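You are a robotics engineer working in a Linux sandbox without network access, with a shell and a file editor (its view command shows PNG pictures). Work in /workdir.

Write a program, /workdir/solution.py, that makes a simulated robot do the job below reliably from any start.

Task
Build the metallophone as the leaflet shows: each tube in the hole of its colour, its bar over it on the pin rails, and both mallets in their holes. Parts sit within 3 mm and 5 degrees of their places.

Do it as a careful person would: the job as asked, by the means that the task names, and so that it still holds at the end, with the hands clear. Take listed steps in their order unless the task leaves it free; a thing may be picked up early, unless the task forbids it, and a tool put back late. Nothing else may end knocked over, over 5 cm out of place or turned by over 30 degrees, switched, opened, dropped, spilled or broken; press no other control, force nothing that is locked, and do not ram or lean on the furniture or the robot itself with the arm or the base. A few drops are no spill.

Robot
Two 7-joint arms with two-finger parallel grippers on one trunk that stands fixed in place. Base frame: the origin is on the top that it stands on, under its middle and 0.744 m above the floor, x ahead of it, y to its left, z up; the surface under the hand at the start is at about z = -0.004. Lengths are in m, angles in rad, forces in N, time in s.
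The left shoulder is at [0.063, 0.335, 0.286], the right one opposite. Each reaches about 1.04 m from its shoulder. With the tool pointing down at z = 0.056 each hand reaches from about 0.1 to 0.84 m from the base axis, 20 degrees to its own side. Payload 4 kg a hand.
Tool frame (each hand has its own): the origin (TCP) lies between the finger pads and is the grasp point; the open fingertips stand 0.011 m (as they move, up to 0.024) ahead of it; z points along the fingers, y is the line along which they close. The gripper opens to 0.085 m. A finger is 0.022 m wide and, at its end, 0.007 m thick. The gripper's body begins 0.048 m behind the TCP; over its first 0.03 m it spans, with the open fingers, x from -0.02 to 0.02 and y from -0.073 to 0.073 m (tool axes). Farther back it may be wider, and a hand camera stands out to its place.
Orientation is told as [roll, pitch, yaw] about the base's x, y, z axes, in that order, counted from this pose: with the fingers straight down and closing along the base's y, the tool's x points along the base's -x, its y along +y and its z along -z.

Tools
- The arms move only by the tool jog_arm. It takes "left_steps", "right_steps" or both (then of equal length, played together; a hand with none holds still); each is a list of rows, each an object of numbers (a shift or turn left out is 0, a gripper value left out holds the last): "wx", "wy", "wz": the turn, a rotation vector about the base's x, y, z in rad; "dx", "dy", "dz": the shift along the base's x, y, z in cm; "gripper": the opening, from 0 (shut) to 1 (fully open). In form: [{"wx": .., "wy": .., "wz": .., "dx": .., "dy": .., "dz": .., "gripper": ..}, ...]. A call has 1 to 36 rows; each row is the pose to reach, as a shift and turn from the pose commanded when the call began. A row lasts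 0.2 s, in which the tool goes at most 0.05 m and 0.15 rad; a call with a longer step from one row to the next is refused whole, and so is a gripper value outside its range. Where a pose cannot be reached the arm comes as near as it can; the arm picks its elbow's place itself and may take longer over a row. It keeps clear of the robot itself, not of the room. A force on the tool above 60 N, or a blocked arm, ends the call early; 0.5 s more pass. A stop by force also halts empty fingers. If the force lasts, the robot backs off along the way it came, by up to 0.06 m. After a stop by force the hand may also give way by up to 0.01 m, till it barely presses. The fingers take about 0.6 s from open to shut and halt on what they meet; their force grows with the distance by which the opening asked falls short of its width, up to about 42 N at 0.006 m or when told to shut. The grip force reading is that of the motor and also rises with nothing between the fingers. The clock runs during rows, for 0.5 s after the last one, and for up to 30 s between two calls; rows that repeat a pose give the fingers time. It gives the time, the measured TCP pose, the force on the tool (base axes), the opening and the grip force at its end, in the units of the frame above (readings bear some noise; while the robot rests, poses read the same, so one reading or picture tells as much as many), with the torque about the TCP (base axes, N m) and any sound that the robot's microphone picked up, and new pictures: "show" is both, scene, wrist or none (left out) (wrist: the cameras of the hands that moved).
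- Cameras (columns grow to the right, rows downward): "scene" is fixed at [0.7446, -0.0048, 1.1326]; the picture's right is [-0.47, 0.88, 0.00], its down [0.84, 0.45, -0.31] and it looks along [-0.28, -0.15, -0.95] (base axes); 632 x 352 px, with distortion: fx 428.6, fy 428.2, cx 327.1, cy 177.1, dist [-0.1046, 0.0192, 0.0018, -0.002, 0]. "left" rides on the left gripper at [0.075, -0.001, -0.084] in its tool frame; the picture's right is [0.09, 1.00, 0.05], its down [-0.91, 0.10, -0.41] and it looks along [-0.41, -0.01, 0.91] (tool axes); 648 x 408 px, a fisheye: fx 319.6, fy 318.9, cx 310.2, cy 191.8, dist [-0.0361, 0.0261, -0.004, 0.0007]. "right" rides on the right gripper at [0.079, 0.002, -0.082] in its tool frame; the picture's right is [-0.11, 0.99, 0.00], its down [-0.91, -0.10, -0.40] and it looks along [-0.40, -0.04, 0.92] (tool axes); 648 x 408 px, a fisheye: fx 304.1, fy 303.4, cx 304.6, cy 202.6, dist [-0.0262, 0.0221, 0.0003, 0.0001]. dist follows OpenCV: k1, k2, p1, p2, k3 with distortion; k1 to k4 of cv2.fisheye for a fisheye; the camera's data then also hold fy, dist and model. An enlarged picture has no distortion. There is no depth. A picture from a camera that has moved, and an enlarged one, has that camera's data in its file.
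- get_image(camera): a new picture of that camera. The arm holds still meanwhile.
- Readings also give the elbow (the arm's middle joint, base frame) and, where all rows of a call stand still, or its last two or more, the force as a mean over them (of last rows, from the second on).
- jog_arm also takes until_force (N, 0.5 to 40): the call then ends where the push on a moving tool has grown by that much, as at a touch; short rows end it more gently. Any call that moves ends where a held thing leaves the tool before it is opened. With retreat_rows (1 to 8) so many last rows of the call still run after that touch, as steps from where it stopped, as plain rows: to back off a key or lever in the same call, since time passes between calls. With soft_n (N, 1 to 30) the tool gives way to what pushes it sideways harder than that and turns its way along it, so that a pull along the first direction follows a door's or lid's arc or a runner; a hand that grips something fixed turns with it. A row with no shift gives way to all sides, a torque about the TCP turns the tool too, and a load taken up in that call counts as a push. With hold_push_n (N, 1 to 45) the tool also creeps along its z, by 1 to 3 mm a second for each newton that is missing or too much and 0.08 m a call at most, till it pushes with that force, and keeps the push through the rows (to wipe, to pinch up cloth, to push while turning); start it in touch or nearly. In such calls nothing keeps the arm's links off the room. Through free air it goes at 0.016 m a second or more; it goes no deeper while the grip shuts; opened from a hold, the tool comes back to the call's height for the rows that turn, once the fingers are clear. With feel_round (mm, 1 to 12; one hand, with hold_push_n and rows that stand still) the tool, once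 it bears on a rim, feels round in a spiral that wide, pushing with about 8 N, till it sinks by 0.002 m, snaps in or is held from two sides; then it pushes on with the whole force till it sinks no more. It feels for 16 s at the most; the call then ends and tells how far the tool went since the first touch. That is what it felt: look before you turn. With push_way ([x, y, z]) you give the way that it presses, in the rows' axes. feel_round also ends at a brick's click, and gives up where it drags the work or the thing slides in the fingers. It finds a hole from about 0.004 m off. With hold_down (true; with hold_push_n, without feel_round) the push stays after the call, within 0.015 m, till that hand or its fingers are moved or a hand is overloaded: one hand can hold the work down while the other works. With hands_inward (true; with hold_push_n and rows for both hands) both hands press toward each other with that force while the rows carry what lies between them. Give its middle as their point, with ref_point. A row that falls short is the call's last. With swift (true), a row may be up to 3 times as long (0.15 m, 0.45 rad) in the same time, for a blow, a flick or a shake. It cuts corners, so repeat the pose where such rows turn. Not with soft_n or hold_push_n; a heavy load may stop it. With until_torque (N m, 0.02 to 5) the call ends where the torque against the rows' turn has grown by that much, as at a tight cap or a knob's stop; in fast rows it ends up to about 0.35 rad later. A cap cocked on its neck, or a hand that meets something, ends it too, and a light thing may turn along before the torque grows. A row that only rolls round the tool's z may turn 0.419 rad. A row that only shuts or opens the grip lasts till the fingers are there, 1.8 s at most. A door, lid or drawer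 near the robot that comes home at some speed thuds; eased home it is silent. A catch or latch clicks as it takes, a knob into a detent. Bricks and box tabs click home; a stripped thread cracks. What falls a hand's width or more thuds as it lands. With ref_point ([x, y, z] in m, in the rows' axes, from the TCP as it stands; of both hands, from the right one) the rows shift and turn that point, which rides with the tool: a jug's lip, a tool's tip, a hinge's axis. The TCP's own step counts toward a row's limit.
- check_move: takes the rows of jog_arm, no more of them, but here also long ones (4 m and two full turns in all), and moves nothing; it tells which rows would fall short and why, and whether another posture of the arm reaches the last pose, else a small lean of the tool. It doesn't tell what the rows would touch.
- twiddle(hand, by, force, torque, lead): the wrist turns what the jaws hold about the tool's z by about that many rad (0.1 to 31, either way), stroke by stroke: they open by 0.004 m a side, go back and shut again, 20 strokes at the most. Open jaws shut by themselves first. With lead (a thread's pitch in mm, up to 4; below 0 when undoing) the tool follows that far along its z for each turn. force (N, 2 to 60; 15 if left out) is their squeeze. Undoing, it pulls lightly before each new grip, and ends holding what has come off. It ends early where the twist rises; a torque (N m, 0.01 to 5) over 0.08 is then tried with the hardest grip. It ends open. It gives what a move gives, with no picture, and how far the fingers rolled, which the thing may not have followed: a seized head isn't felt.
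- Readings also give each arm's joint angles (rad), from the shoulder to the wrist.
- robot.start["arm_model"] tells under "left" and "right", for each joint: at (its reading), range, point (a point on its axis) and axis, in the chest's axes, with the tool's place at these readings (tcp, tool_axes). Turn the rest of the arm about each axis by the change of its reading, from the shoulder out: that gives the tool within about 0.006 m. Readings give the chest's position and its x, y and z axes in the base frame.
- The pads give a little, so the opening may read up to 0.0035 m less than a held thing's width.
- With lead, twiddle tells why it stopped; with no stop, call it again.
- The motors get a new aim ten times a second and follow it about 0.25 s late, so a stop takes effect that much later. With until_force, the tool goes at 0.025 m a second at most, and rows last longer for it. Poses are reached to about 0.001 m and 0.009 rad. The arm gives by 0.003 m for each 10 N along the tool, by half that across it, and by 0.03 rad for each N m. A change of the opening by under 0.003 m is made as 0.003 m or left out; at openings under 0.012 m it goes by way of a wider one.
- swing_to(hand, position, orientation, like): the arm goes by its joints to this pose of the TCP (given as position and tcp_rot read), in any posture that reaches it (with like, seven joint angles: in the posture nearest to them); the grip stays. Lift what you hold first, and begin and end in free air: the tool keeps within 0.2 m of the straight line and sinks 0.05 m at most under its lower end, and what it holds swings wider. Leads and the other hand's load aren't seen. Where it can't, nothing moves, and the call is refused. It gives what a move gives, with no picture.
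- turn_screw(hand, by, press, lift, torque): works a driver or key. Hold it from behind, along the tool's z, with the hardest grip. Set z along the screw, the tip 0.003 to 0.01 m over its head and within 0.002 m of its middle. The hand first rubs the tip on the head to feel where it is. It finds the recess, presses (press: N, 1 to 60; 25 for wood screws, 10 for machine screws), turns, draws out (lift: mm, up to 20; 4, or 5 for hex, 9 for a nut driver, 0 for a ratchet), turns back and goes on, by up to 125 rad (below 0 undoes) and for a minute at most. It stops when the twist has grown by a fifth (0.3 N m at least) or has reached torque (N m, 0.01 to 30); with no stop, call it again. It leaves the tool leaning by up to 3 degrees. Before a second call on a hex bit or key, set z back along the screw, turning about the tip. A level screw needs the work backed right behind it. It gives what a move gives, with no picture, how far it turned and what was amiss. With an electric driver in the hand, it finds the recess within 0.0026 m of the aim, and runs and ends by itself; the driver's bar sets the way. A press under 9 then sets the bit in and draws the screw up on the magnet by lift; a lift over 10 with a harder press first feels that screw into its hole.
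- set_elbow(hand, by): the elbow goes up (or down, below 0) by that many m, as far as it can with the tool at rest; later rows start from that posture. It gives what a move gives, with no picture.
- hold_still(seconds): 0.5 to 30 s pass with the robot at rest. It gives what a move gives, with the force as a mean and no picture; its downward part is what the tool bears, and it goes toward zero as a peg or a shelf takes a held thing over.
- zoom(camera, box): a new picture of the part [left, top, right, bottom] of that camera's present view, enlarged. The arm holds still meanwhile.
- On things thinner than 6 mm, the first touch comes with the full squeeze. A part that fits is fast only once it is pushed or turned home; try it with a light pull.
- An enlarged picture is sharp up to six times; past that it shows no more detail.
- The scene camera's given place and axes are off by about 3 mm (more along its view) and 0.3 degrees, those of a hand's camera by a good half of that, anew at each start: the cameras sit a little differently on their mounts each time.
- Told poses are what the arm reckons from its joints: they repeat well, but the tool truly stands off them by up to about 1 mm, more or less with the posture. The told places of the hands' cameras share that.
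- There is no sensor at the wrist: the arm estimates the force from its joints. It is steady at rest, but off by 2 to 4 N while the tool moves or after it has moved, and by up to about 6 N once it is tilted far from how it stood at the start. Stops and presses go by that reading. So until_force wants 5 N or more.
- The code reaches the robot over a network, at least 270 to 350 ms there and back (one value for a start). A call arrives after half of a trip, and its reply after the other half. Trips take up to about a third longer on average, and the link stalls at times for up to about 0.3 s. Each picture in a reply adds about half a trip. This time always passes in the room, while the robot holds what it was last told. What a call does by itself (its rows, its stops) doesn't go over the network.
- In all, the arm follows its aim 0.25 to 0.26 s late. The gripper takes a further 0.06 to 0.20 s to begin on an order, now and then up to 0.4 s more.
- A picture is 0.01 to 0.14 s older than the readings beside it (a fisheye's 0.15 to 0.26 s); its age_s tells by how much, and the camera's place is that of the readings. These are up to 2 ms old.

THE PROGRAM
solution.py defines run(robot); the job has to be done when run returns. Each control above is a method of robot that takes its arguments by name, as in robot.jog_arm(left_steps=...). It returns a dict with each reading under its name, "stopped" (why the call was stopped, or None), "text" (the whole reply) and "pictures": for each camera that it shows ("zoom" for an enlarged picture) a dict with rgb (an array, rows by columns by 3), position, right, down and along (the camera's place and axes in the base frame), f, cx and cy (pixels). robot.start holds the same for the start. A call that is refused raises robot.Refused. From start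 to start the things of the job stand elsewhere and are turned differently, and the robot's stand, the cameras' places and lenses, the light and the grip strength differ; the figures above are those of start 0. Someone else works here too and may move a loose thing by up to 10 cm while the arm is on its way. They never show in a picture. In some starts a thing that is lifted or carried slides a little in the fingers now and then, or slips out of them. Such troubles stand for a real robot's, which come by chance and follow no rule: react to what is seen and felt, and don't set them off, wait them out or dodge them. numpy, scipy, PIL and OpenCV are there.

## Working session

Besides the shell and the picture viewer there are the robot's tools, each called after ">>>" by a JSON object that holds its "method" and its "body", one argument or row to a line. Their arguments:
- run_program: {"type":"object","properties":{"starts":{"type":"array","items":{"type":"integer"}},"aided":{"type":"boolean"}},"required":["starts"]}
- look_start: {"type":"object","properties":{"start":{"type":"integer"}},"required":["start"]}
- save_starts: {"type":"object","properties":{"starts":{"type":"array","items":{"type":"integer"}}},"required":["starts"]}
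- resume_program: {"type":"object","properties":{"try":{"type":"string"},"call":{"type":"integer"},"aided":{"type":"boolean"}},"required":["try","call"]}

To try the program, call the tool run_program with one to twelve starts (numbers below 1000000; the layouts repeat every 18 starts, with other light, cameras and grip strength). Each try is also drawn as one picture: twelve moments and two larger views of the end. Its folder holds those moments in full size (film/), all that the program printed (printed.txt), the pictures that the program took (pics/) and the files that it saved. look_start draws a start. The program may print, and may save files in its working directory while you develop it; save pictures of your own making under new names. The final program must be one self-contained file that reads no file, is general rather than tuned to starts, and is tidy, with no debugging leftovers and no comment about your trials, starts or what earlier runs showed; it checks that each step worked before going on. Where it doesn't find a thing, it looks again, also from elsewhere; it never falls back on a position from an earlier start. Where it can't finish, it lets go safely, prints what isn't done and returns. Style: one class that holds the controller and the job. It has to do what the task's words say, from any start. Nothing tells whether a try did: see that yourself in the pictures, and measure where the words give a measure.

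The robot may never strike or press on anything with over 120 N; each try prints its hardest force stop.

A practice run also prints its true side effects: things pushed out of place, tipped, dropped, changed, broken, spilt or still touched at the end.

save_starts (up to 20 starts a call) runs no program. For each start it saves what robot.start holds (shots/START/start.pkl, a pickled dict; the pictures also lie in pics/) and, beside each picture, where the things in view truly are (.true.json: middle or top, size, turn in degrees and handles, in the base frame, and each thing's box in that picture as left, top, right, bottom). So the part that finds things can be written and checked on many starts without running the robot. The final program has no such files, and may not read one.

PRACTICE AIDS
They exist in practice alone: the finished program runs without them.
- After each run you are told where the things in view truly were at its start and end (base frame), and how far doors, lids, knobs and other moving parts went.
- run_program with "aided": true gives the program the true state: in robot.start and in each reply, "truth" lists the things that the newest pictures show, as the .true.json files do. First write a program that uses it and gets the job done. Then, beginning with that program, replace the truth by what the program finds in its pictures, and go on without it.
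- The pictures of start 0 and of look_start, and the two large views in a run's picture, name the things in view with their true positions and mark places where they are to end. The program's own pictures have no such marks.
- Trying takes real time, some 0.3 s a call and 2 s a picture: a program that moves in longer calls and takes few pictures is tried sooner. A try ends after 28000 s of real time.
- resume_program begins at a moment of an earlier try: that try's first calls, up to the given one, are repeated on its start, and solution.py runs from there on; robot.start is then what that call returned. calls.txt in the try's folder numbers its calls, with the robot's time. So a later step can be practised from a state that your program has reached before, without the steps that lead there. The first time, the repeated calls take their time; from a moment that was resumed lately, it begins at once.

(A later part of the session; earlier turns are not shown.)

```bash
cd /workdir; ls; ls src dev runs; wc -l src/*; cat dev/mk.sh; cat src/a_head.py src/b_geometry.py
```

```text
__pycache__
dev
pics
runs
shots
solution.py
src
start0
v
dev:
lib0.py
mk.sh
probe_base.py
rec.py
sol.py
t1.py
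t2.py
t3.py
t4.py
t5.py
t6.py
u.py
x0.pkl

runs:
002_start0
003_start0
004_start0

src:
a_head.py
b_geometry.py
c_shapes.py
d_vision.py
e_search.py
f_arms.py
g_survey.py
z_tail.py
   41 src/a_head.py
  130 src/b_geometry.py
  110 src/c_shapes.py
  165 src/d_vision.py
  102 src/e_search.py
  211 src/f_arms.py
   55 src/g_survey.py
    7 src/z_tail.py
  821 total
#!/bin/bash
# mk.sh [final]: put the sources together into solution.py
cd /workdir
if [ "$1" = final ]; then cat src/*.py | grep -v '#DEV' > solution.py
else cat src/*.py dev/rec.py > solution.py; fi
cat src/*.py > dev/sol.py
python3 -m py_compile solution.py && wc -l solution.py
"""Build the metallophone in the leaflet's order: tubes, pin rails, bars, mallets.

Every thing is a small model of convex solids. The same models serve to find it in pictures,
to measure it to a fraction of a millimetre, and to keep the hands clear of it.
Lengths are in metres, angles in radians, and poses are 4 x 4 matrices.
"""
from itertools import product
from types import SimpleNamespace as Record

import cv2
import numpy as np
from numpy.linalg import inv, norm
from scipy.ndimage import gaussian_filter1d
from scipy.optimize import least_squares
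from scipy.spatial import ConvexHull
from scipy.spatial.transform import Rotation

HANDS = ("left", "right")
UP = np.array([0.0, 0.0, 1.0])
FINGERS_DOWN = np.diag([-1.0, 1.0, -1.0])
FULL_OPENING = 0.085
ROW_SHIFT, ROW_TURN, ROWS_A_CALL = 0.045, 0.14, 36
STRETCH = (0.262, 0.727)        # usable distances from shoulder to wrist
OVERHEAD = 0.36                 # a tool this high clears all that stands on the table
EDGE_CONTRAST = 14.0            # grey levels of an edge that counts half
CELL = 0.002                    # grid on which things are searched for

# The kit at its nominal size, from the lowest note to the highest; its true size is measured.
COLOURS = {"red": (170, 45, 40), "orange": (215, 110, 45), "yellow": (210, 175, 50), "green": (60, 135, 65),
           "teal": (50, 135, 140), "blue": (55, 90, 175), "purple": (105, 65, 155), "pink": (205, 115, 155)}
TUBE_LENGTHS = 0.082 * 2 ** (-np.array([0, 2, 4, 5, 7, 9, 11, 12]) / 12)
HOLES_X = (np.arange(8) - 3.5) * 0.037
DOWELS = np.array([[-0.156, 0.0497], [0.156, 0.03265]])
PINS_Y = np.interp(HOLES_X, *DOWELS.T)
MALLET_HOLE = (0.1733, 0.06215)
FRAME_HEIGHT, DOWEL_HEIGHT, COLLAR_HEIGHT = 0.1013, 0.0139, 0.0102
RAIL_HEIGHT, FELT_HEIGHT, PIN_HEIGHT = 0.0165, 0.002, 0.0143
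BAR_WIDTH, BAR_HEIGHT = 0.028, 0.0061
BALL_RADIUS, SHAFT_LENGTH = 0.013, 0.19


# ---------------------------------------------------------------- poses and solids

def place(position=(0, 0, 0), turn=(0, 0, 0)):
    """A 4 x 4 pose from a position and a rotation vector."""
    pose = np.eye(4)
    pose[:3, :3] = cv2.Rodrigues(np.array(turn, float))[0]
    pose[:3, 3] = position
    return pose


def carry(pose, points):
    return points @ pose[:3, :3].T + pose[:3, 3]


def nudge(pose, shift=(0, 0, 0), turn=(0, 0, 0)):
    """The pose shifted, and turned about its own origin, in the outer axes."""
    out = place(turn=turn) @ pose
    out[:3, 3] = pose[:3, 3] + shift
    return out


def gap(start, end):
    """The shift and the turn that nudge one pose into another."""
    return end[:3, 3] - start[:3, 3], Rotation.from_matrix(end[:3, :3] @ start[:3, :3].T).as_rotvec()


def unit(vectors):
    return vectors / (norm(vectors, axis=-1, keepdims=True) + 1e-12)


def lattice(*axes):
    return np.stack(np.meshgrid(*axes, indexing="ij"), -1).reshape(-1, len(axes)).astype(float)


def spread(reach, step):
    count = int(round(reach / step))
    return np.arange(-count, count + 1) * step


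def circle(radius, centre=(0, 0, 0), corners=32):
    angles = np.arange(corners) * 2 * np.pi / corners
    return np.c_[np.cos(angles), np.sin(angles), 0 * angles] * radius + centre


def rectangle(half_x, half_y, centre=(0, 0, 0)):
    return np.array([[1, 1, 0], [-1, 1, 0], [-1, -1, 0], [1, -1, 0]]) * [half_x, half_y, 0] + centre


def along_loop(loop, spacing):
    """Evenly spaced points on a closed polygon, and its direction at each."""
    sides = np.roll(loop, -1, 0) - loop
    ends = np.r_[0, np.cumsum(norm(sides, axis=1))]
    count = max(int(ends[-1] / spacing), 16)
    stations = (np.arange(count) + 0.37) * ends[-1] / count
    side = np.searchsorted(ends, stations, "right") - 1
    ways = unit(sides[side])
    return loop[side] + ways * (stations - ends[side])[:, None], ways


def solid(points):
    """The convex hull of some points."""
    planes = np.unique(ConvexHull(points).equations.round(7), axis=0)
    return Record(points=points, planes=planes, low=points.min(0), high=points.max(0))


def block(half_x, half_y, bottom, top, at=(0, 0)):
    return solid(np.vstack([rectangle(half_x, half_y, (*at, z)) for z in (bottom, top)]))


def lathe(profile, at=(0, 0), corners=32):
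    """An upright convex solid of revolution, from (radius, height) pairs."""
    return solid(np.vstack([circle(radius, (*at, z), corners) for radius, z in profile]))


def clearance(centres, radii, bodies, enough=0.03):
    """How far each sphere is from the bodies, which are (solids, pose) pairs."""
    radii = np.broadcast_to(radii, centres.shape[:-1])
    room = np.full(radii.shape, enough)
    for solids, pose in bodies:
        corners = carry(pose, np.vstack([one.points for one in solids]))
        outside = np.maximum(corners.min(0) - centres, centres - corners.max(0))
        near = outside.max(-1) < radii + enough
        local = carry(inv(pose), centres[near])
        for one in solids if len(local) else ():
            distance = (local @ one.planes[:, :3].T + one.planes[:, 3]).max(1)
            to_box = norm(local - local.clip(one.low, one.high), axis=1)
            distance = np.where(to_box > 0, np.maximum(distance, to_box), distance)
            room[near] = np.minimum(room[near], distance - radii[near])
    return room


def hidden(points, eye, bodies, skin=0.0):
    """Which points lie behind the bodies, grown by a skin, when seen from the eye."""
    behind = np.zeros(len(points), bool)
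    for solids, pose in bodies:
        start = carry(inv(pose), eye)
        rays = carry(inv(pose), points) - start
        ways = unit(rays)
        for one in solids:
            middle = (one.low + one.high) / 2 - start
            bound = norm(one.high - one.low) / 2 + abs(skin)
            near = np.flatnonzero((middle @ middle - (ways @ middle) ** 2 < bound ** 2) & ~behind)
            rate = rays[near] @ one.planes[:, :3].T + 1e-12
            meet = -(one.planes[:, :3] @ start + one.planes[:, 3] - skin) / rate
            enter = np.where(rate < 0, meet, 0).max(1, initial=0)
            behind[near] = enter < np.where(rate > 0, meet, 1).min(1, initial=1)
    return behind


def silhouette(one, eye):
    """The corners of a solid that make its outline for the eye."""
    normal = one.planes[np.argmax(one.planes @ np.r_[eye, 1]), :3]
    first = unit(np.cross(normal, np.eye(3)[np.argmin(abs(normal))]))
    rays = one.points - eye
    flat = rays @ np.c_[first, np.cross(normal, first)] / (rays @ normal)[:, None]
    flat = (flat - flat.mean(0)).astype(np.float32)
    return one.points[cv2.convexHull(flat, returnPoints=False)[:, 0]]


def thinned(path, shift, turn):
    """Drop poses from a path as far as the steps that remain stay this short."""
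    kept = [path[0]]
    for pose, after in zip(path[1:], path[2:]):
        if any(norm(change) >= most for change, most in zip(gap(kept[-1], after), (shift, turn))):
            kept.append(pose)
        elif unit(pose[:3, 3] - kept[-1][:3, 3]) @ (leg := after[:3, 3] - pose[:3, 3]) < 0.9 * norm(leg) - 0.001:
            kept.append(pose)
    return kept[1:] + [path[-1]]
```

```bash
cd /workdir; cat src/c_shapes.py src/d_vision.py
```

```text
# ---------------------------------------------------------------- the things

def make_shape(size, drawn, marks=(), undrawn=(), paint=(), tips=(), level=0.0, width=0.0, entry=0.0):
    """A thing's model, scaled to its size.

    drawn: solids whose outline shows; marks: further visible loops; paint: points that bear its colour;
    level: height of the face that shows from above; width: what the fingers span;
    tips: points that must meet the hole or the pins; entry: how far above its seat they first do.
    """
    drawn, undrawn = ([solid(one.points * size) for one in solids] for solids in (drawn, undrawn))
    return Record(drawn=drawn, solids=drawn + undrawn, marks=[loop * size for loop in marks],
                  paint=np.reshape(paint, (-1, 3)) * size, tips=np.reshape(tips, (-1, 3)) * size,
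                  level=level * size, width=width * size, entry=entry * size)


def frame_shape(size):
    """Origin in the middle of the top face, x towards the high notes, y towards the back."""
    dowel = [(0.00383, 0), (0.00383, DOWEL_HEIGHT - 0.002), (0.0026, DOWEL_HEIGHT)]
    dowels = [lathe(dowel, (x, y * side), 16) for x, y in DOWELS for side in (1, -1)]
    rings = [circle(radius, (x, 0, 0)) for x in HOLES_X for radius in (0.0172, 0.0129)]
    holes = [circle(0.0041, (MALLET_HOLE[0], MALLET_HOLE[1] * side, 0)) for side in (1, -1)]
    legs = [block(half_x, half_y, -FRAME_HEIGHT, top, (x, 0)) for x in (-0.15, 0.15)
            for half_x, half_y, top in ((0.007, 0.066, -0.01), (0.02, 0.081, 0.008 - FRAME_HEIGHT))]
    return make_shape(size, [block(0.1853, 0.0777, -0.01, 0)] + dowels, rings + holes, legs,
                      paint=[circle(0.0152, (x, 0, 0)) for x in HOLES_X])


def tube_shape(size, note):
    """Origin in the middle of the collar."""
    top = COLLAR_HEIGHT / 2
    foot = top - TUBE_LENGTHS[note]
    collar = lathe([(0.0143, top), (0.0148, top - 0.0005), (0.0148, -top)])
    pipe = lathe([(0.0119, -top), (0.0119, foot + 0.0008), (0.0111, foot)])
    paint = [circle(0.0126, (0, 0, top), 24), circle(0.0149, corners=12),
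             *(circle(0.012, (0, 0, foot * share), 12) for share in (0.35, 0.6))]
    return make_shape(size, [collar, pipe], [circle(0.0106, (0, 0, top))], paint=np.vstack(paint),
                      tips=(0, 0, foot), level=top, width=0.0295, entry=-top - foot)


def rail_shape(size):
    """Origin in the middle of the wood, x along it."""
    half, top = norm(DOWELS[1] - DOWELS[0]) / 2, RAIL_HEIGHT / 2
    felt = top + FELT_HEIGHT
    pin = [(0.0023, felt), (0.0023, felt + PIN_HEIGHT - 0.002), (0.0013, felt + PIN_HEIGHT)]
    solids = [block(half + 0.0118, 0.0078, -top, top), block(half - 0.0102, 0.0059, top, felt)]
    solids += [lathe(pin, (x * half / DOWELS[1, 0], 0), 12) for x in HOLES_X]
    return make_shape(size, solids, [circle(0.00445, (x, 0, top)) for x in (-half, half)],
                      paint=lattice((HOLES_X[1:, None] - [0.014, 0.023]).ravel(), [-0.002, 0.002], [felt]),
                      tips=[(-half, 0, -top), (half, 0, -top)], level=top, width=0.0156, entry=DOWEL_HEIGHT)


def bar_shape(size, note):
    """Origin in its middle, x along it towards the top of its letter."""
    hole, top = PINS_Y[note], BAR_HEIGHT / 2
    stations = np.outer([-1, 1], [0.014, hole / 2 + 0.004, hole - 0.008, hole + 0.01, hole * 1.6]).ravel()
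    return make_shape(size, [block(hole / 0.554, BAR_WIDTH / 2, -top, top)],
                      [circle(0.0032, (x, 0, z)) for x in (-hole, hole) for z in (-top, top)],
                      paint=lattice(stations, [-0.008, 0, 0.008], [-top, top]),
                      tips=[(-hole, 0, -top), (hole, 0, -top)], level=top, width=BAR_WIDTH, entry=PIN_HEIGHT)


def mallet_shape(size):
    """Origin in the middle of the ball, with the shaft hanging down."""
    ball = lathe([(BALL_RADIUS * np.sin(a), BALL_RADIUS * np.cos(a)) for a in np.linspace(0.15, 3, 12)], corners=20)
    shaft = lathe([(0.0035, -BALL_RADIUS), (0.0035, 0.001 - SHAFT_LENGTH), (0.0026, -SHAFT_LENGTH)], corners=16)
    return make_shape(size, [ball, shaft], paint=ball.points[::5], tips=(0, 0, -SHAFT_LENGTH),
                      width=2 * BALL_RADIUS, entry=FRAME_HEIGHT)


def leaflet_shape(size):
    """Origin in the middle of its lower edge; it leans back towards y."""
    slope = place(turn=(np.pi / 3, 0, 0))
    board = solid(carry(slope, block(0.21, 0.1485, -0.003, 0, (0, 0.1485)).points))
    return make_shape(size, [board], undrawn=[block(0.21, 0.075, 0, 0.004, (0, 0.075))],
                      paint=carry(slope, lattice(spread(0.2, 0.01), [0.15], [0])), level=0.13)


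def finger_length(opening):
    """How far the fingertips stand ahead of the tool's origin; they swing on an arc."""
    return 0.0572 * np.sqrt(1 - (opening / 0.1144 - 0.092) ** 2) - 0.0324


def gripper_spheres(opening):
    """Gripper, camera and wrist as rows of x, y, z and radius in the tool's frame."""
    half, tip = opening / 2, finger_length(opening)
    rows = [(x, half + 0.0036, tip - back, 0.0036)
            for x in np.linspace(-0.0074, 0.0074, 4) for back in np.arange(0.0036, 0.036, 0.005)]
    rows += [(0, half + 0.008, tip - back, 0.0065) for back in np.arange(0.012, 0.042, 0.007)]
    links = [(0.011, (half + 0.011, tip - 0.044), (0.013, -0.075)), (0.006, (0.062, tip - 0.096), (0.04, -0.085)),
             (0.006, (half + 0.028, tip - 0.05), (0.062, tip - 0.096))]
    rows += [(x * side, *at, 0.008) for x, *ends in links for side in (1, -1) for at in np.linspace(*ends, 5)]
    rows += [(0, half + 0.018, tip - 0.047, 0.009), (0, 0.012, -0.062, 0.015), (0, 0.026, -0.082, 0.016),
             (-0.042, 0.004, -0.096, 0.016), (0.066, 0.011, -0.155, 0.016), (0.066, 0.032, -0.155, 0.016)]
    rows += [(x, -y, z, radius) for x, y, z, radius in rows]
    rows += [(*at, 0.012) for at in circle(0.027, (0, 0, -0.113), 10)]
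    rows += [(0, 0, -back, 0.04) for back in np.arange(0.135, 0.3, 0.03)]
    return np.array(rows + [(0.082, 0, -0.1, 0.021), (0.055, 0, -0.118, 0.01)])


def tool_pose(position, angles):
    """The tool's pose from a position and roll, pitch and yaw as the robot tells them."""
    pose = place(position)
    pose[:3, :3] = Rotation.from_euler("xyz", angles).as_matrix() @ FINGERS_DOWN
    return pose


def tool_angles(pose):
    return Rotation.from_matrix(pose[:3, :3] @ FINGERS_DOWN).as_euler("xyz")


# ---------------------------------------------------------------- pictures

def make_view(picture, camera):
    """A picture with its lens and its pose; mask is false where it shows nothing of the room."""
    pose = place(picture["position"])
    axes = np.c_[picture["right"], picture["down"], picture["along"]]
    pose[:3, :3] = Rotation.from_matrix(axes).as_matrix()
    rgb = np.asarray(picture["rgb"], np.float32)
    void = cv2.morphologyEx((rgb.max(2) < 1).astype(np.uint8), cv2.MORPH_OPEN, np.ones((5, 5)))
    labels = cv2.connectedComponents(np.pad(void, 1, constant_values=1))[1]
    mask = cv2.erode((labels != labels[0, 0]).astype(np.uint8), np.ones((11, 11)))[1:-1, 1:-1].copy()
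    return Record(camera=camera, rgb=rgb * 110 / max(np.percentile(rgb.mean(2), 75), 25), mask=mask,
                  told=pose, pose=pose, fisheye=picture.get("model") == "fisheye",
                  focal=np.array([picture["f"], picture.get("fy", picture["f"])]),
                  middle=np.array([picture["cx"], picture["cy"]]) - 0.5,
                  dist=np.r_[picture.get("dist", []), np.zeros(5)], fields={})


def project(view, points):
    """Pixel places of points; those far outside the lens's field get a place off the picture."""
    x, y, z = np.moveaxis((points - view.pose[:3, 3]) @ view.pose[:3, :3], -1, 0)
    k, off_axis = view.dist, np.hypot(x, y) + 1e-9
    if view.fisheye:
        angle = np.arctan2(off_axis, z)
        square, valid = angle * angle, angle < 1.25
        gain = angle * (1 + square * (k[0] + square * (k[1] + square * (k[2] + square * k[3])))) / off_axis
        u, v = x * gain, y * gain
    else:
        valid = z > 0.7 * off_axis
        x, y = x / np.where(valid, z, 1), y / np.where(valid, z, 1)
        square = x * x + y * y
        gain = 1 + square * (k[0] + square * (k[1] + square * k[4]))
        u = x * gain + 2 * k[2] * x * y + k[3] * (square + 2 * x * x)
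        v = y * gain + 2 * k[3] * x * y + k[2] * (square + 2 * y * y)
    return np.where(valid[..., None], np.stack([u, v], -1) * view.focal + view.middle, -999.0)


def sample(image, pixels, how=cv2.INTER_LINEAR):
    """The image at the given places; zero outside of it."""
    flat = pixels.reshape(-1, 2).astype(np.float32)
    rows = np.pad(flat, ((0, 1024 - len(flat) % 1024), (0, 0))).reshape(-1, 1024, 2)
    values = cv2.remap(image, rows, None, how).reshape(-1, *image.shape[2:])
    return values[:len(flat)].reshape(pixels.shape[:-1] + image.shape[2:])


def in_sight(view, points):
    return sample(view.mask, project(view, points), cv2.INTER_NEAREST) > 0


def edge_field(rgb, blur):
    """Edge directions as vectors of the doubled angle; their length nears 1 at a clear edge."""
    smooth = cv2.GaussianBlur(rgb, (0, 0), blur) * (2.5 * np.hypot(blur, 0.8))
    across, down = (cv2.Scharr(smooth, -1, *order, scale=1 / 32) for order in ((1, 0), (0, 1)))
    xx, yy, xy = (np.einsum("ijk,ijk->ij", a, b) for a, b in ((across, across), (down, down), (across, down)))
    return np.dstack([xx - yy, 2 * xy]) / (xx + yy + EDGE_CONTRAST ** 2)[..., None]


def field_of(view, blur):
    blur = 2 ** (round(2 * np.log2(max(blur, 0.7))) / 2)
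    if blur not in view.fields:
        view.fields = {blur: edge_field(view.rgb, blur).astype(np.float32)}
    return view.fields[blur]


def doubled(ways):
    """What edge_field holds on edges that run along these unit vectors."""
    return np.stack([ways[..., 1] ** 2 - ways[..., 0] ** 2, -2 * ways[..., 0] * ways[..., 1]], -1)


def outline(view, shape, pose, others, spacing):
    """Points of a shape's edges that the view should show, and their directions, in its own frame."""
    eye = view.pose[:3, 3]
    loops = [silhouette(one, carry(inv(pose), eye)) for one in shape.drawn] + shape.marks
    points, ways = map(np.vstack, zip(*(along_loop(loop, spacing) for loop in loops)))
    keep = np.flatnonzero(in_sight(view, carry(pose, points)))
    keep = keep[~hidden(carry(pose, points[keep]), eye, [(shape.solids, pose)], -0.00005)]
    keep = keep[~hidden(carry(pose, points[keep]), eye, others, 0.0007)]
    return points[keep], ways[keep]


def agreement(views, shape, poses, others=(), slack=0.0, spacing=0.002):
    """For each of some like poses, how well the shape's edges show (0 to 1), give or take the slack."""
    poses = np.array(poses)
    middle = poses[len(poses) // 2]
    total, count = np.zeros(len(poses)), 0
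    for view in views:
        points, ways = outline(view, shape, middle, others, spacing)
        if len(points) < 8:
            continue
        field = field_of(view, slack * view.focal[0] / norm(middle[:3, 3] - view.pose[:3, 3]))
        for first in range(0, len(poses), 500):
            some = poses[first:first + 500]
            here, ahead = (project(view, at @ some[:, :3, :3].transpose(0, 2, 1) + some[:, None, :3, 3])
                           for at in (points, points + 1e-4 * ways))
            total[first:first + 500] += (sample(field, here) * doubled(unit(ahead - here))).sum((1, 2))
        count += len(points)
    return total / max(count, 16)


def nearest_edges(view, points, ways, reach):
    """Search across each expected edge. Gives the pixel found, the normal, metres a pixel and a weight."""
    pixels = project(view, points)
    runs = unit(project(view, points + 1e-4 * ways) - pixels)
    normals = runs[:, ::-1] * [1, -1]
    size = norm(points - view.pose[:3, 3], axis=1) / view.focal[0]
    span = np.maximum(reach / size, 1.5)
    steps = spread(span.max() + 3, 0.5)
    lines = pixels[:, None] + steps[:, None] * normals[:, None]
    profile = sum(sample(view.rgb, lines + side * runs[:, None]) for side in (-1.2, 0, 1.2)) / 3
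    slope = 7 * norm(gaussian_filter1d(profile, 1.8, axis=1, order=1, mode="nearest"), axis=2)
    slope *= sample(view.mask, lines, cv2.INTER_NEAREST)
    before, here, after = slope[:, :-2], slope[:, 1:-1], slope[:, 2:]
    offset = abs(steps[1:-1]) / span[:, None]
    merit = here / np.hypot(here, 4 * EDGE_CONTRAST) * (1 - 0.5 * offset ** 2)
    merit *= (here >= before) & (here > after) & (before * after > 0) & (offset <= 1)
    best = np.arange(len(points)), merit.argmax(1)
    fine = 0.25 * (after - before)[best] / ((2 * here - before - after)[best] + 1e-6)
    found = pixels + (steps[1:-1][best[1]] + fine.clip(-0.5, 0.5))[:, None] * normals
    weight = here[best] ** 2 / (here[best] ** 2 + EDGE_CONTRAST ** 2) * (merit[best] > 0)
    return found, normals, size, weight


def fit(views, shape, pose, freedom, others=(), reach=0.002, spacing=0.001):
    """Pull a shape onto the edges in the pictures.

    Each row of freedom is a shift and a turn by which the pose may well be wrong.
    """
    def posed(amounts):
        change = amounts @ freedom
        return nudge(pose, change[:3], change[3:])

    def misses(amounts):
        trial = posed(amounts)
        return np.concatenate([((project(view, carry(trial, points)) - found) * normals).sum(1)
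                               for view, points, found, normals, _, _ in matches])

    amounts = np.zeros(len(freedom))
    for share in (1, 0.7, 0.45, 0.3, 0.2):
        matches, now = [], posed(amounts)
        for view in views:
            points, ways = outline(view, shape, now, others, spacing)
            if len(points) >= 8:
                edges = nearest_edges(view, carry(now, points), ways @ now[:3, :3].T, reach * share)
                matches.append((view, points, *edges))
        if not matches:
            break
        sizes, weights = (np.concatenate([match[at] for match in matches]) for at in (4, 5))
        usual = np.maximum(0.35 * reach * share / sizes, 0.5)
        for _ in range(4):
            miss = misses(amounts)
            slopes = np.stack([misses(amounts + 0.01 * step) - miss for step in np.eye(len(amounts))], 1) / 0.01
            pull = slopes.T * weights / (usual ** 2 + miss ** 2) * min(1, 25 / len(miss))
            amounts -= np.linalg.solve(pull @ slopes + np.eye(len(amounts)), pull @ miss + amounts)
    return posed(amounts)


def mask_out(view, spheres):
    rays = unit(spheres[:, :3] - view.pose[:3, 3])
    first = unit(np.cross(rays, view.pose[:3, 0]))
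    discs = circle(1, corners=12)[:, :2] @ np.stack([first, np.cross(rays, first)], 1)
    for rim in project(view, spheres[:, None, :3] + discs * spheres[:, None, 3:]):
        if rim.min() > -999:
            cv2.fillConvexPoly(view.mask, rim.round().astype(np.int32), 0)
```

```bash
cd /workdir; cat src/e_search.py src/f_arms.py src/g_survey.py src/z_tail.py
```

```text
def plan_view(view, cells, others):
    """The picture laid onto a level grid of points, and how much it can be trusted at each."""
    eye, pixels = view.pose[:3, 3], project(view, cells)
    drop = eye[2] - cells[0, 0, 2]
    coarseness = ((cells - eye) ** 2).sum(-1) / (view.focal[0] * drop)
    seen = sample(view.mask, pixels, cv2.INTER_NEAREST)
    steps = np.array([cells[0, 1] - cells[0, 0], cells[1, 0] - cells[0, 0]])
    for solids, pose in others:
        for one in solids:
            rays = carry(pose, one.points) - eye
            if rays[:, 2].min() > -drop:
                shadow = (eye - rays * drop / rays[:, 2:].clip(None, -0.02) - cells[0, 0]) @ steps.T / CELL ** 2
                cv2.fillConvexPoly(seen, cv2.convexHull(shadow.astype(np.int32)), 0)
    smooth = cv2.GaussianBlur(view.rgb, (0, 0), max(0.4 * CELL * view.focal[0] / drop, 0.3))
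    trust = cv2.erode(seen, np.ones((3, 3))) / (1 + (coarseness / 0.0025) ** 4)
    return sample(smooth, pixels), trust.astype(np.float32)


def footprint(shape, rest):
    """Edge points, their directions and painted points of a resting shape, seen from above."""
    eye = carry(inv(rest), 10 * UP)
    loops = [silhouette(one, eye) for one in shape.drawn] + shape.marks
    points, ways = map(np.vstack, zip(*(along_loop(loop, CELL) for loop in loops)))
    shown, painted = (~hidden(at, eye, [(shape.solids, np.eye(4))], -0.00005) for at in (points, shape.paint))
    return carry(rest, points[shown]), ways[shown] @ rest[:3, :3].T, carry(rest, shape.paint[painted])


def search(views, shape, area, heights, colour=None, rest=np.eye(4), yaws=(0,), others=(), edges=1.0, count=3):
    """Slide a resting shape over an area, which is a pose and two half lengths.

    Gives the best (score, pose) pairs; the shape's origin lies at one of the heights.
    """
    ground, half_x, half_y = area
    xs, ys = spread(half_x, CELL), spread(half_y, CELL)
    cells = carry(ground, lattice(xs, ys, [0])).reshape(len(xs), len(ys), 3).transpose(1, 0, 2).copy()
    points, ways, paint = footprint(shape, rest)
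    radius = int(norm(points[:, :2], axis=1).max() / CELL) + 2
    found = []
    for height in heights:
        cells[..., 2] = height + shape.level * abs(rest[2, 2])
        evidence, weight = np.zeros(cells.shape, np.float32), 0.15
        for view in views:
            rgb, trust = plan_view(view, cells, others)
            evidence[..., :2] += edge_field(rgb, 0.7) * trust[..., None]
            if colour is not None:
                evidence[..., 2] += likeness(rgb * view.balance, colour) * trust
            weight += trust
        evidence = np.pad(evidence / weight[..., None], ((radius, radius), (radius, radius), (0, 0)))
        best, best_yaw = np.full(cells.shape[:2], -9, np.float32), np.zeros(cells.shape[:2])
        for yaw in yaws:
            turn = place(turn=(0, 0, yaw))[:2, :3].T
            stamp = np.zeros((2 * radius + 1, 2 * radius + 1, 3), np.float32)
            column, row = (points @ turn / CELL + radius).round().astype(int).T
            np.add.at(stamp[..., :2], (row, column), edges * doubled(unit(ways @ turn)) / len(points))
            column, row = (paint @ turn / CELL + radius).round().astype(int).T
            np.add.at(stamp[..., 2], (row, column), 1 / len(paint))
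            score = cv2.matchTemplate(evidence, stamp, cv2.TM_CCORR)
            best_yaw[score > best] = yaw
            best = np.maximum(best, score)
        for _ in range(count):
            _, score, _, (column, row) = cv2.minMaxLoc(best)
            pose = ground @ place(turn=(0, 0, best_yaw[row, column])) @ rest
            pose[:3, 3] = (*cells[row, column, :2], height)
            found.append((score, pose))
            body = points @ place(turn=(0, 0, best_yaw[row, column]))[:2, :3].T / CELL + (column, row)
            cv2.fillConvexPoly(best, cv2.convexHull(body.astype(np.int32)), -9)
    return sorted(found, key=lambda pair: -pair[0])[:count]


def tint(rgb):
    """Hue and saturation as a complex number."""
    red, green, blue = np.moveaxis(np.asarray(rgb, np.float32), -1, 0)
    return (red - (green + blue) / 2 + 0.866j * (green - blue)) / ((red + green + blue) / 3 + 15)


def likeness(rgb, colour):
    """How much like a colour these are, from 0 to 1. Shade and glare count far less than hue."""
    wanted = tint(colour)
    off = (tint(rgb) - wanted) * np.exp(-1j * np.angle(wanted))
    shade = np.log((np.mean(rgb, -1) + 15) / (np.mean(colour) + 15))
    return 1 / (1 + (off.real / (0.12 + 0.3 * abs(wanted))) ** 2 + (off.imag / 0.17) ** 2 + (shade / 0.6) ** 2)


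def colours_at(view, shape, pose, others=()):
    """The colours at a shape's painted points; not a number where they are hidden."""
    points, eye = carry(pose, shape.paint), view.pose[:3, 3]
    unseen = hidden(points, eye, [(shape.solids, pose)], -0.0002) | hidden(points, eye, others)
    return np.where((in_sight(view, points) & ~unseen)[:, None], sample(view.rgb, project(view, points)), np.nan)


def best_of(views, shape, pose, changes, others=(), slack=0.0, spacing=0.004):
    """The score and pose of that change (a shift and a turn) which suits the pictures best."""
    poses = [nudge(pose, change[:3], change[3:]) for change in changes]
    scores = agreement(views, shape, poses, others, slack, spacing)
    return scores.max(), poses[scores.argmax()]


def slides(reach, step, yaw=0.0, yaw_step=1.0, rise=0.0):
    """Changes of a thing that stays level."""
    return lattice(spread(reach, step), spread(reach, step), spread(rise, 2 * step), [0], [0], spread(yaw, yaw_step))


# ---------------------------------------------------------------- the controller and the job

class MetallophoneBuilder:
    def __init__(self, robot):
        self.robot = robot
        self.readings = dict(robot.start)
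        self.aim = {hand: self.tool(hand) for hand in HANDS}
        self.arms = {hand: self.measure_arm(hand) for hand in HANDS}
        self.cameras = {name: Record(lens=make_view(picture, name), error=np.eye(4), balance=np.ones(3, np.float32))
                        for name, picture in robot.start["pictures"].items()}
        for hand in HANDS:
            self.cameras[hand].mount = inv(self.tool(hand)) @ self.cameras[hand].lens.told
        trunk = [lathe([(0.054, -0.01), (0.054, 0.05)]), block(0.085, 0.029, 0.05, 0.125, (-0.035, 0)),
                 lathe([(0.02, 0.1), (0.02, 1.0)], (-0.004, 0))]
        trunk += [lathe([(0.055, -0.01), (0.055, 0.33)], arm.shoulder[:2]) for arm in self.arms.values()]
        self.trunk = (trunk, np.eye(4))
        self.size = 1.0
        self.frame = self.leaflet = None
        self.parts, self.furniture = [], []
        self.held = None

    # ------------------------------------------------------------ the arms

    def measure_arm(self, hand):
        model = self.robot.start["arm_model"][hand]
        joints = np.array(model["point"]) + self.readings["chest position"]
        return Record(shoulder=np.r_[joints[0, :2], joints[1, 2]], upper=norm(joints[3] - joints[1]),
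                      fore=norm(joints[5] - joints[3]), wrist=norm(np.subtract(model["tcp"], model["point"][5])),
                      sense=np.sign(np.dot(model["axis"][6], np.array(model["tool_axes"])[2])))

    def tool(self, hand):
        return tool_pose(self.readings[hand + "_position"], self.readings[hand + "_tcp_rot"])

    def opening(self, hand):
        return self.readings[hand + "_gripper_width"]

    def posture(self, hand, tool):
        """The arm with its elbow up: how far it stretches, how its wrist bends, and its last joint's twist."""
        arm = self.arms[hand]
        wrist = tool[:3, 3] - arm.wrist * tool[:3, 2]
        stretch, out = norm(wrist - arm.shoulder), unit(wrist - arm.shoulder)
        ahead = min((stretch ** 2 + arm.upper ** 2 - arm.fore ** 2) / (2 * stretch), arm.upper)
        elbow = arm.shoulder + ahead * out + np.sqrt(arm.upper ** 2 - ahead ** 2) * unit(UP - out[2] * out)
        x, y, z = unit(wrist - elbow) @ tool[:3, :3]
        return Record(stretch=stretch, elbow=elbow, wrist=wrist, bend=np.arccos(z), twist=np.arctan2(y, x))

    def arm_spheres(self, hand, elbow, wrist):
        centres = np.vstack([np.linspace(self.arms[hand].shoulder, elbow, 10), np.linspace(elbow, wrist, 8)])
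        return np.c_[centres, np.full(len(centres), 0.048)]

    def within_reach(self, hand, tool, spare=0.0):
        """The pose, shifted on the level as far as the arm's length needs."""
        out = self.posture(hand, tool).wrist - self.arms[hand].shoulder
        least, most = (np.sqrt(max(bound ** 2 - out[2] ** 2, 0.03)) for bound in np.add(STRETCH, [spare, -spare]))
        level = out * [1, 1, 0]
        return nudge(tool, unit(level) * np.clip(norm(level), least, most) - level)

    def rows(self, hand, poses):
        changes = (gap(self.aim[hand], pose) for pose in poses)
        return [dict(zip(("dx", "dy", "dz", "wx", "wy", "wz"), np.r_[100 * shift, turn].tolist()))
                for shift, turn in changes]

    def move(self, hand, poses, opening=None, step=ROW_SHIFT, rest=0, **stops):
        """Go through the poses in straight lines and then stand for some rows. False if it was stopped."""
        path, last = [], self.aim[hand]
        for pose in poses:
            shift, turn = gap(last, pose)
            count = int(max(norm(shift) / step, norm(turn) / ROW_TURN)) + 1
            path += [nudge(last, shift * share, turn * share) for share in np.arange(1, count + 1) / count]
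            last = pose
        path += [last] * rest
        for first in range(0, len(path), ROWS_A_CALL):
            some = path[first:first + ROWS_A_CALL]
            rows = self.rows(hand, some)
            if opening is not None:
                rows[0]["gripper"] = min(opening / FULL_OPENING, 1.0)
            reply = self.robot.jog_arm(**{hand + "_steps": rows}, **stops)
            self.readings.update(reply)
            shift, turn = gap(some[-1], self.tool(hand))
            if reply["stopped"] or norm(shift) > 0.004 or norm(turn) > 0.03:
                self.aim[hand] = self.tool(hand)
                return False
            self.aim[hand] = nudge(some[-1], shift / 4, turn / 4)
        return True

    def set_fingers(self, hand, opening):
        return self.move(hand, [], opening, rest=1)

    def raise_elbow(self, hand):
        """Keep the arm's links high above the things on the table."""
        wanted = self.posture(hand, self.tool(hand)).elbow - self.readings[hand + "_elbow"]
        if norm(wanted) > 0.07 and wanted[2] > 0.012:
            try:
                self.readings.update(self.robot.set_elbow(hand=hand, by=float(wanted[2])))
            except self.robot.Refused:
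                pass

    def bodies(self, without=None):
        things = [thing for thing in (self.frame, self.leaflet, *self.parts)
                  if thing is not None and thing is not without and thing.pose is not None]
        return [(thing.shape.solids, thing.pose) for thing in things]

    def room(self, hand, tools, opening, without=None, grip=None):
        """The free room round the hand and arm at each pose; with a grip, round that part in it, too."""
        tools, spheres = np.array(tools), gripper_spheres(opening)
        if grip is not None:
            spheres = np.vstack([spheres, np.pad(carry(inv(grip), without.skin), ((0, 0), (0, 1)))])
        centres = spheres[:, :3] @ tools[:, :3, :3].transpose(0, 2, 1) + tools[:, None, :3, 3]
        free = clearance(centres, spheres[:, 3], self.bodies(without) + self.furniture + [self.trunk]).min(1)
        if self.leaflet is not None:
            postures = [self.posture(hand, tool) for tool in tools]
            links = np.array([self.arm_spheres(hand, posture.elbow, posture.wrist) for posture in postures])
            free = np.minimum(free, clearance(links[..., :3], links[..., 3], self.bodies(without)).min(1))
        return free

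    def route(self, hand, start, twist, goal, opening, part=None, grip=None):
        """Poses that lead up, across and down to the goal, as low as is safe. The wrist turns the free way."""
        first, last = tool_angles(start), tool_angles(goal)
        shoulder = self.arms[hand].shoulder
        bearings = [np.arctan2(*(end[1::-1, 3] - shoulder[1::-1])) for end in (start, goal)]
        spin = self.posture(hand, goal).twist - twist + bearings[1] - bearings[0]
        last[2] += 2 * np.pi * round((first[2] + spin - last[2]) / (2 * np.pi))
        lowest = max(start[2, 3], goal[2, 3], 0 if self.leaflet else OVERHEAD)
        ends = self.room(hand, [start, goal], opening, part, grip)
        best = None
        for height, berth in product(np.arange(lowest, max(lowest, OVERHEAD) + 0.13, 0.03), (0, 0.17)):
            tops = [np.r_[end[:2, 3], height] for end in (start, goal)]
            count = int(max(norm(tops[1] - tops[0]) / 0.02, norm(last - first) / 0.065)) + 2
            across = np.linspace(*tops, count)
            across[:, :2] = unit(across[:, :2]) * np.maximum(norm(across[:, :2], axis=1), berth)[:, None]
            corners = [tool_pose(*both) for both in zip([tops[0], *across, tops[1]],
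                                                        [first, *np.linspace(first, last, count), last])]
            path = [start]
            for corner in [self.within_reach(hand, corner) for corner in corners] + [goal]:
                shift = corner[:3, 3] - path[-1][:3, 3]
                path += [nudge(corner, -back) for back in np.linspace(shift, 0, int(norm(shift) / 0.021) + 2)[1:]]
            places = np.array(path)[:, :3, 3]
            wanted = np.min([np.full(len(path), 0.015), *(free - 0.002 + 0.05 * norm(places - at, axis=1)
                                                          for free, at in zip(ends, places[[0, -1]]))], 0)
            spare = (self.room(hand, path, opening, part, grip) - wanted).min()
            if best is None or spare > best[0] + 0.001 or spare >= 0:
                best = spare, path
            if spare >= 0:
                break
        return best[1] if best[0] > -0.008 else None

    def twist(self, hand):
        return -self.arms[hand].sense * self.readings[hand + "_joint angles"][6]

    def travel(self, hand, goal, opening=None):
        """Take the hand, with what it holds, to a pose in free air and let it come to rest."""
        load = (self.held.part, self.held.grip) if self.held and self.held.hand == hand else ()
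        path = self.route(hand, self.aim[hand], self.twist(hand), goal, opening or self.opening(hand), *load)
        if path is None or not self.move(hand, thinned(path, ROW_SHIFT, ROW_TURN), opening, rest=2):
            return False
        self.raise_elbow(hand)
        return True

    def park(self, hand):
        """Wait high up at the arm's own side, out of the other arm's way."""
        side = np.sign(self.arms[hand].shoulder[1])
        spot = np.array([0.26, 0.55 * side, OVERHEAD + 0.04])
        if norm(self.tool(hand)[:3, 3] - spot) > 0.03:
            self.travel(hand, tool_pose(spot, (0, 0, 0.83 * side + np.pi + np.clip(self.twist(hand), -2.4, 2.4))))

    # ------------------------------------------------------------ the cameras

    def camera_now(self, name):
        camera = self.cameras[name]
        told = self.tool(name) @ camera.mount if name in HANDS else camera.lens.told
        return Record(**{**vars(camera.lens), "pose": told @ camera.error})

    def look(self, name, points=None):
        """A new picture, enlarged on some points if any are given, with the robot masked out."""
        if points is None:
            picture = self.robot.get_image(camera=name)["pictures"][name]
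        else:
            lens = self.camera_now(name)
            limit = np.array(lens.mask.shape[::-1])
            pixels = project(lens, points)
            pixels = pixels[pixels[:, 0] > -999].clip(0, limit) if pixels.max() > -999 else limit[None] / 2
            low, high = (pixels.min(0) - 12).clip(0, limit - 40), (pixels.max(0) + 12).clip(40, limit)
            picture = self.robot.zoom(camera=name, box=[int(edge) for edge in (*low, *high)])["pictures"]["zoom"]
        view = self.corrected(make_view(picture, name))
        for hand in HANDS:
            tool, spheres = self.tool(hand), gripper_spheres(self.opening(hand))
            if hand == name:
                spheres = spheres[spheres[:, 2] > -0.09]
            spheres = np.c_[carry(tool, spheres[:, :3]), spheres[:, 3] * 1.25 + 0.0015]
            if hand != name:
                links = self.arm_spheres(hand, self.readings[hand + "_elbow"], self.posture(hand, tool).wrist)
                spheres = np.vstack([spheres, links]) + [0, 0, 0, 0.008]
            mask_out(view, spheres)
        return view

    def corrected(self, view):
        camera = self.cameras[view.camera]
        view.pose, view.balance = view.told @ camera.error, camera.balance
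        return view

    def look_down_on(self, hand, target, twist, height=OVERHEAD, lean=0.0):
        """Take the hand's camera to where it sees the target from above, or as near as the arm comes."""
        out = target - self.arms[hand].shoulder
        tool = tool_pose(np.r_[target[:2], height], (0, -lean, np.arctan2(out[1], out[0]) + np.pi + twist))
        camera = tool @ self.cameras[hand].mount
        ray = camera[:3, :3] @ [0, -0.15, 1]
        tool[:3, 3] += target - camera[:3, 3] - ray * (target[2] - camera[2, 3]) / ray[2]
        tool[0, 3] = max(tool[0, 3], 0.2 + 0.3 * max(tool[0, 2], 0))
        self.park(HANDS[hand == "left"])
        return self.travel(hand, self.within_reach(hand, tool, 0.025), FULL_OPENING)

    # ------------------------------------------------------------ finding the things

    def frame_in(self, view):
        """Search one picture for the frame. Gives the score, pose and size of the best match."""
        best = (0, None, 1.0)
        for size in (0.94, 0.98, 1.02, 1.06):
            shape = frame_shape(size)
            rings = Record(**{**vars(shape), "drawn": []})
            _, pose = search([view], rings, (place((0.45, 0, 0)), 0.35, 0.5), [FRAME_HEIGHT * size],
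                             yaws=np.arange(0, np.pi, 0.04), count=1)[0]
            score, pose = best_of([view], shape, pose, slides(0.004, 0.001, 0.024, 0.006), slack=0.001)
            if score > best[0]:
                best = (score, pose, size)
        score, pose, size = best
        if pose is not None:
            seen = np.nan_to_num(tint(self.ring_colours([view], frame_shape(size), pose)))
            wanted = np.conj(tint(list(COLOURS.values())))
            if (seen[::-1] @ wanted).real > (seen @ wanted).real:
                pose = pose @ place(turn=(0, 0, np.pi))
        return score, pose, size

    @staticmethod
    def ring_colours(views, shape, pose):
        colours = np.hstack([colours_at(view, shape, pose).reshape(8, -1, 3) for view in views])
        return np.ma.median(np.ma.masked_invalid(colours), 1).filled(np.nan)

    def find_frame(self):
        """Find the frame roughly with the fixed camera, or failing that with the hands' cameras."""
        for hand in HANDS:
            self.park(hand)
        for name, y in (("scene", 0), ("right", -0.15), ("left", 0.15), ("right", -0.4), ("left", 0.4)):
            if name in HANDS:
                self.look_down_on(name, np.array([0.45, y, 0.1]), 0.0)
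            score, pose, size = self.frame_in(self.look(name))
            print('frame',name,score,pose[:3,3],size)#DEV
            if score > 0.45:
                self.size, self.frame = size, Record(shape=frame_shape(size), pose=pose)
                return True
        return False

    def fly_over(self):
        """Pictures of the whole table from both hands, and enlarged ones of the frame."""
        wide, close = [], []
        ends = carry(self.frame.pose, np.array([[0.33, 0, -0.08], [-0.33, 0, -0.08]]))
        corners = carry(self.frame.pose, self.frame.shape.drawn[0].points)
        for hand, end in zip(HANDS, sorted(ends, key=lambda at: -at[1])):
            middle, way = self.frame.pose[:3, 3], np.sign(self.twist(hand))
            for target, twist, lean in ((end, 2.3, 0), (middle, 2.3, 0.4), (middle, 0.8, -0.3), (end, -0.6, 0),
                                        (middle, -0.8, 0), (middle, -2.3, 0)):
                self.look_down_on(hand, target, way * twist, lean=lean)
                if target is middle:
                    close.append(self.look(hand, corners))
                wide.append(self.look(hand))
        return wide, close

    def build(self):
        self.find_frame()
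        self.fly_over()


def run(robot):
    MetallophoneBuilder(robot).build()
```

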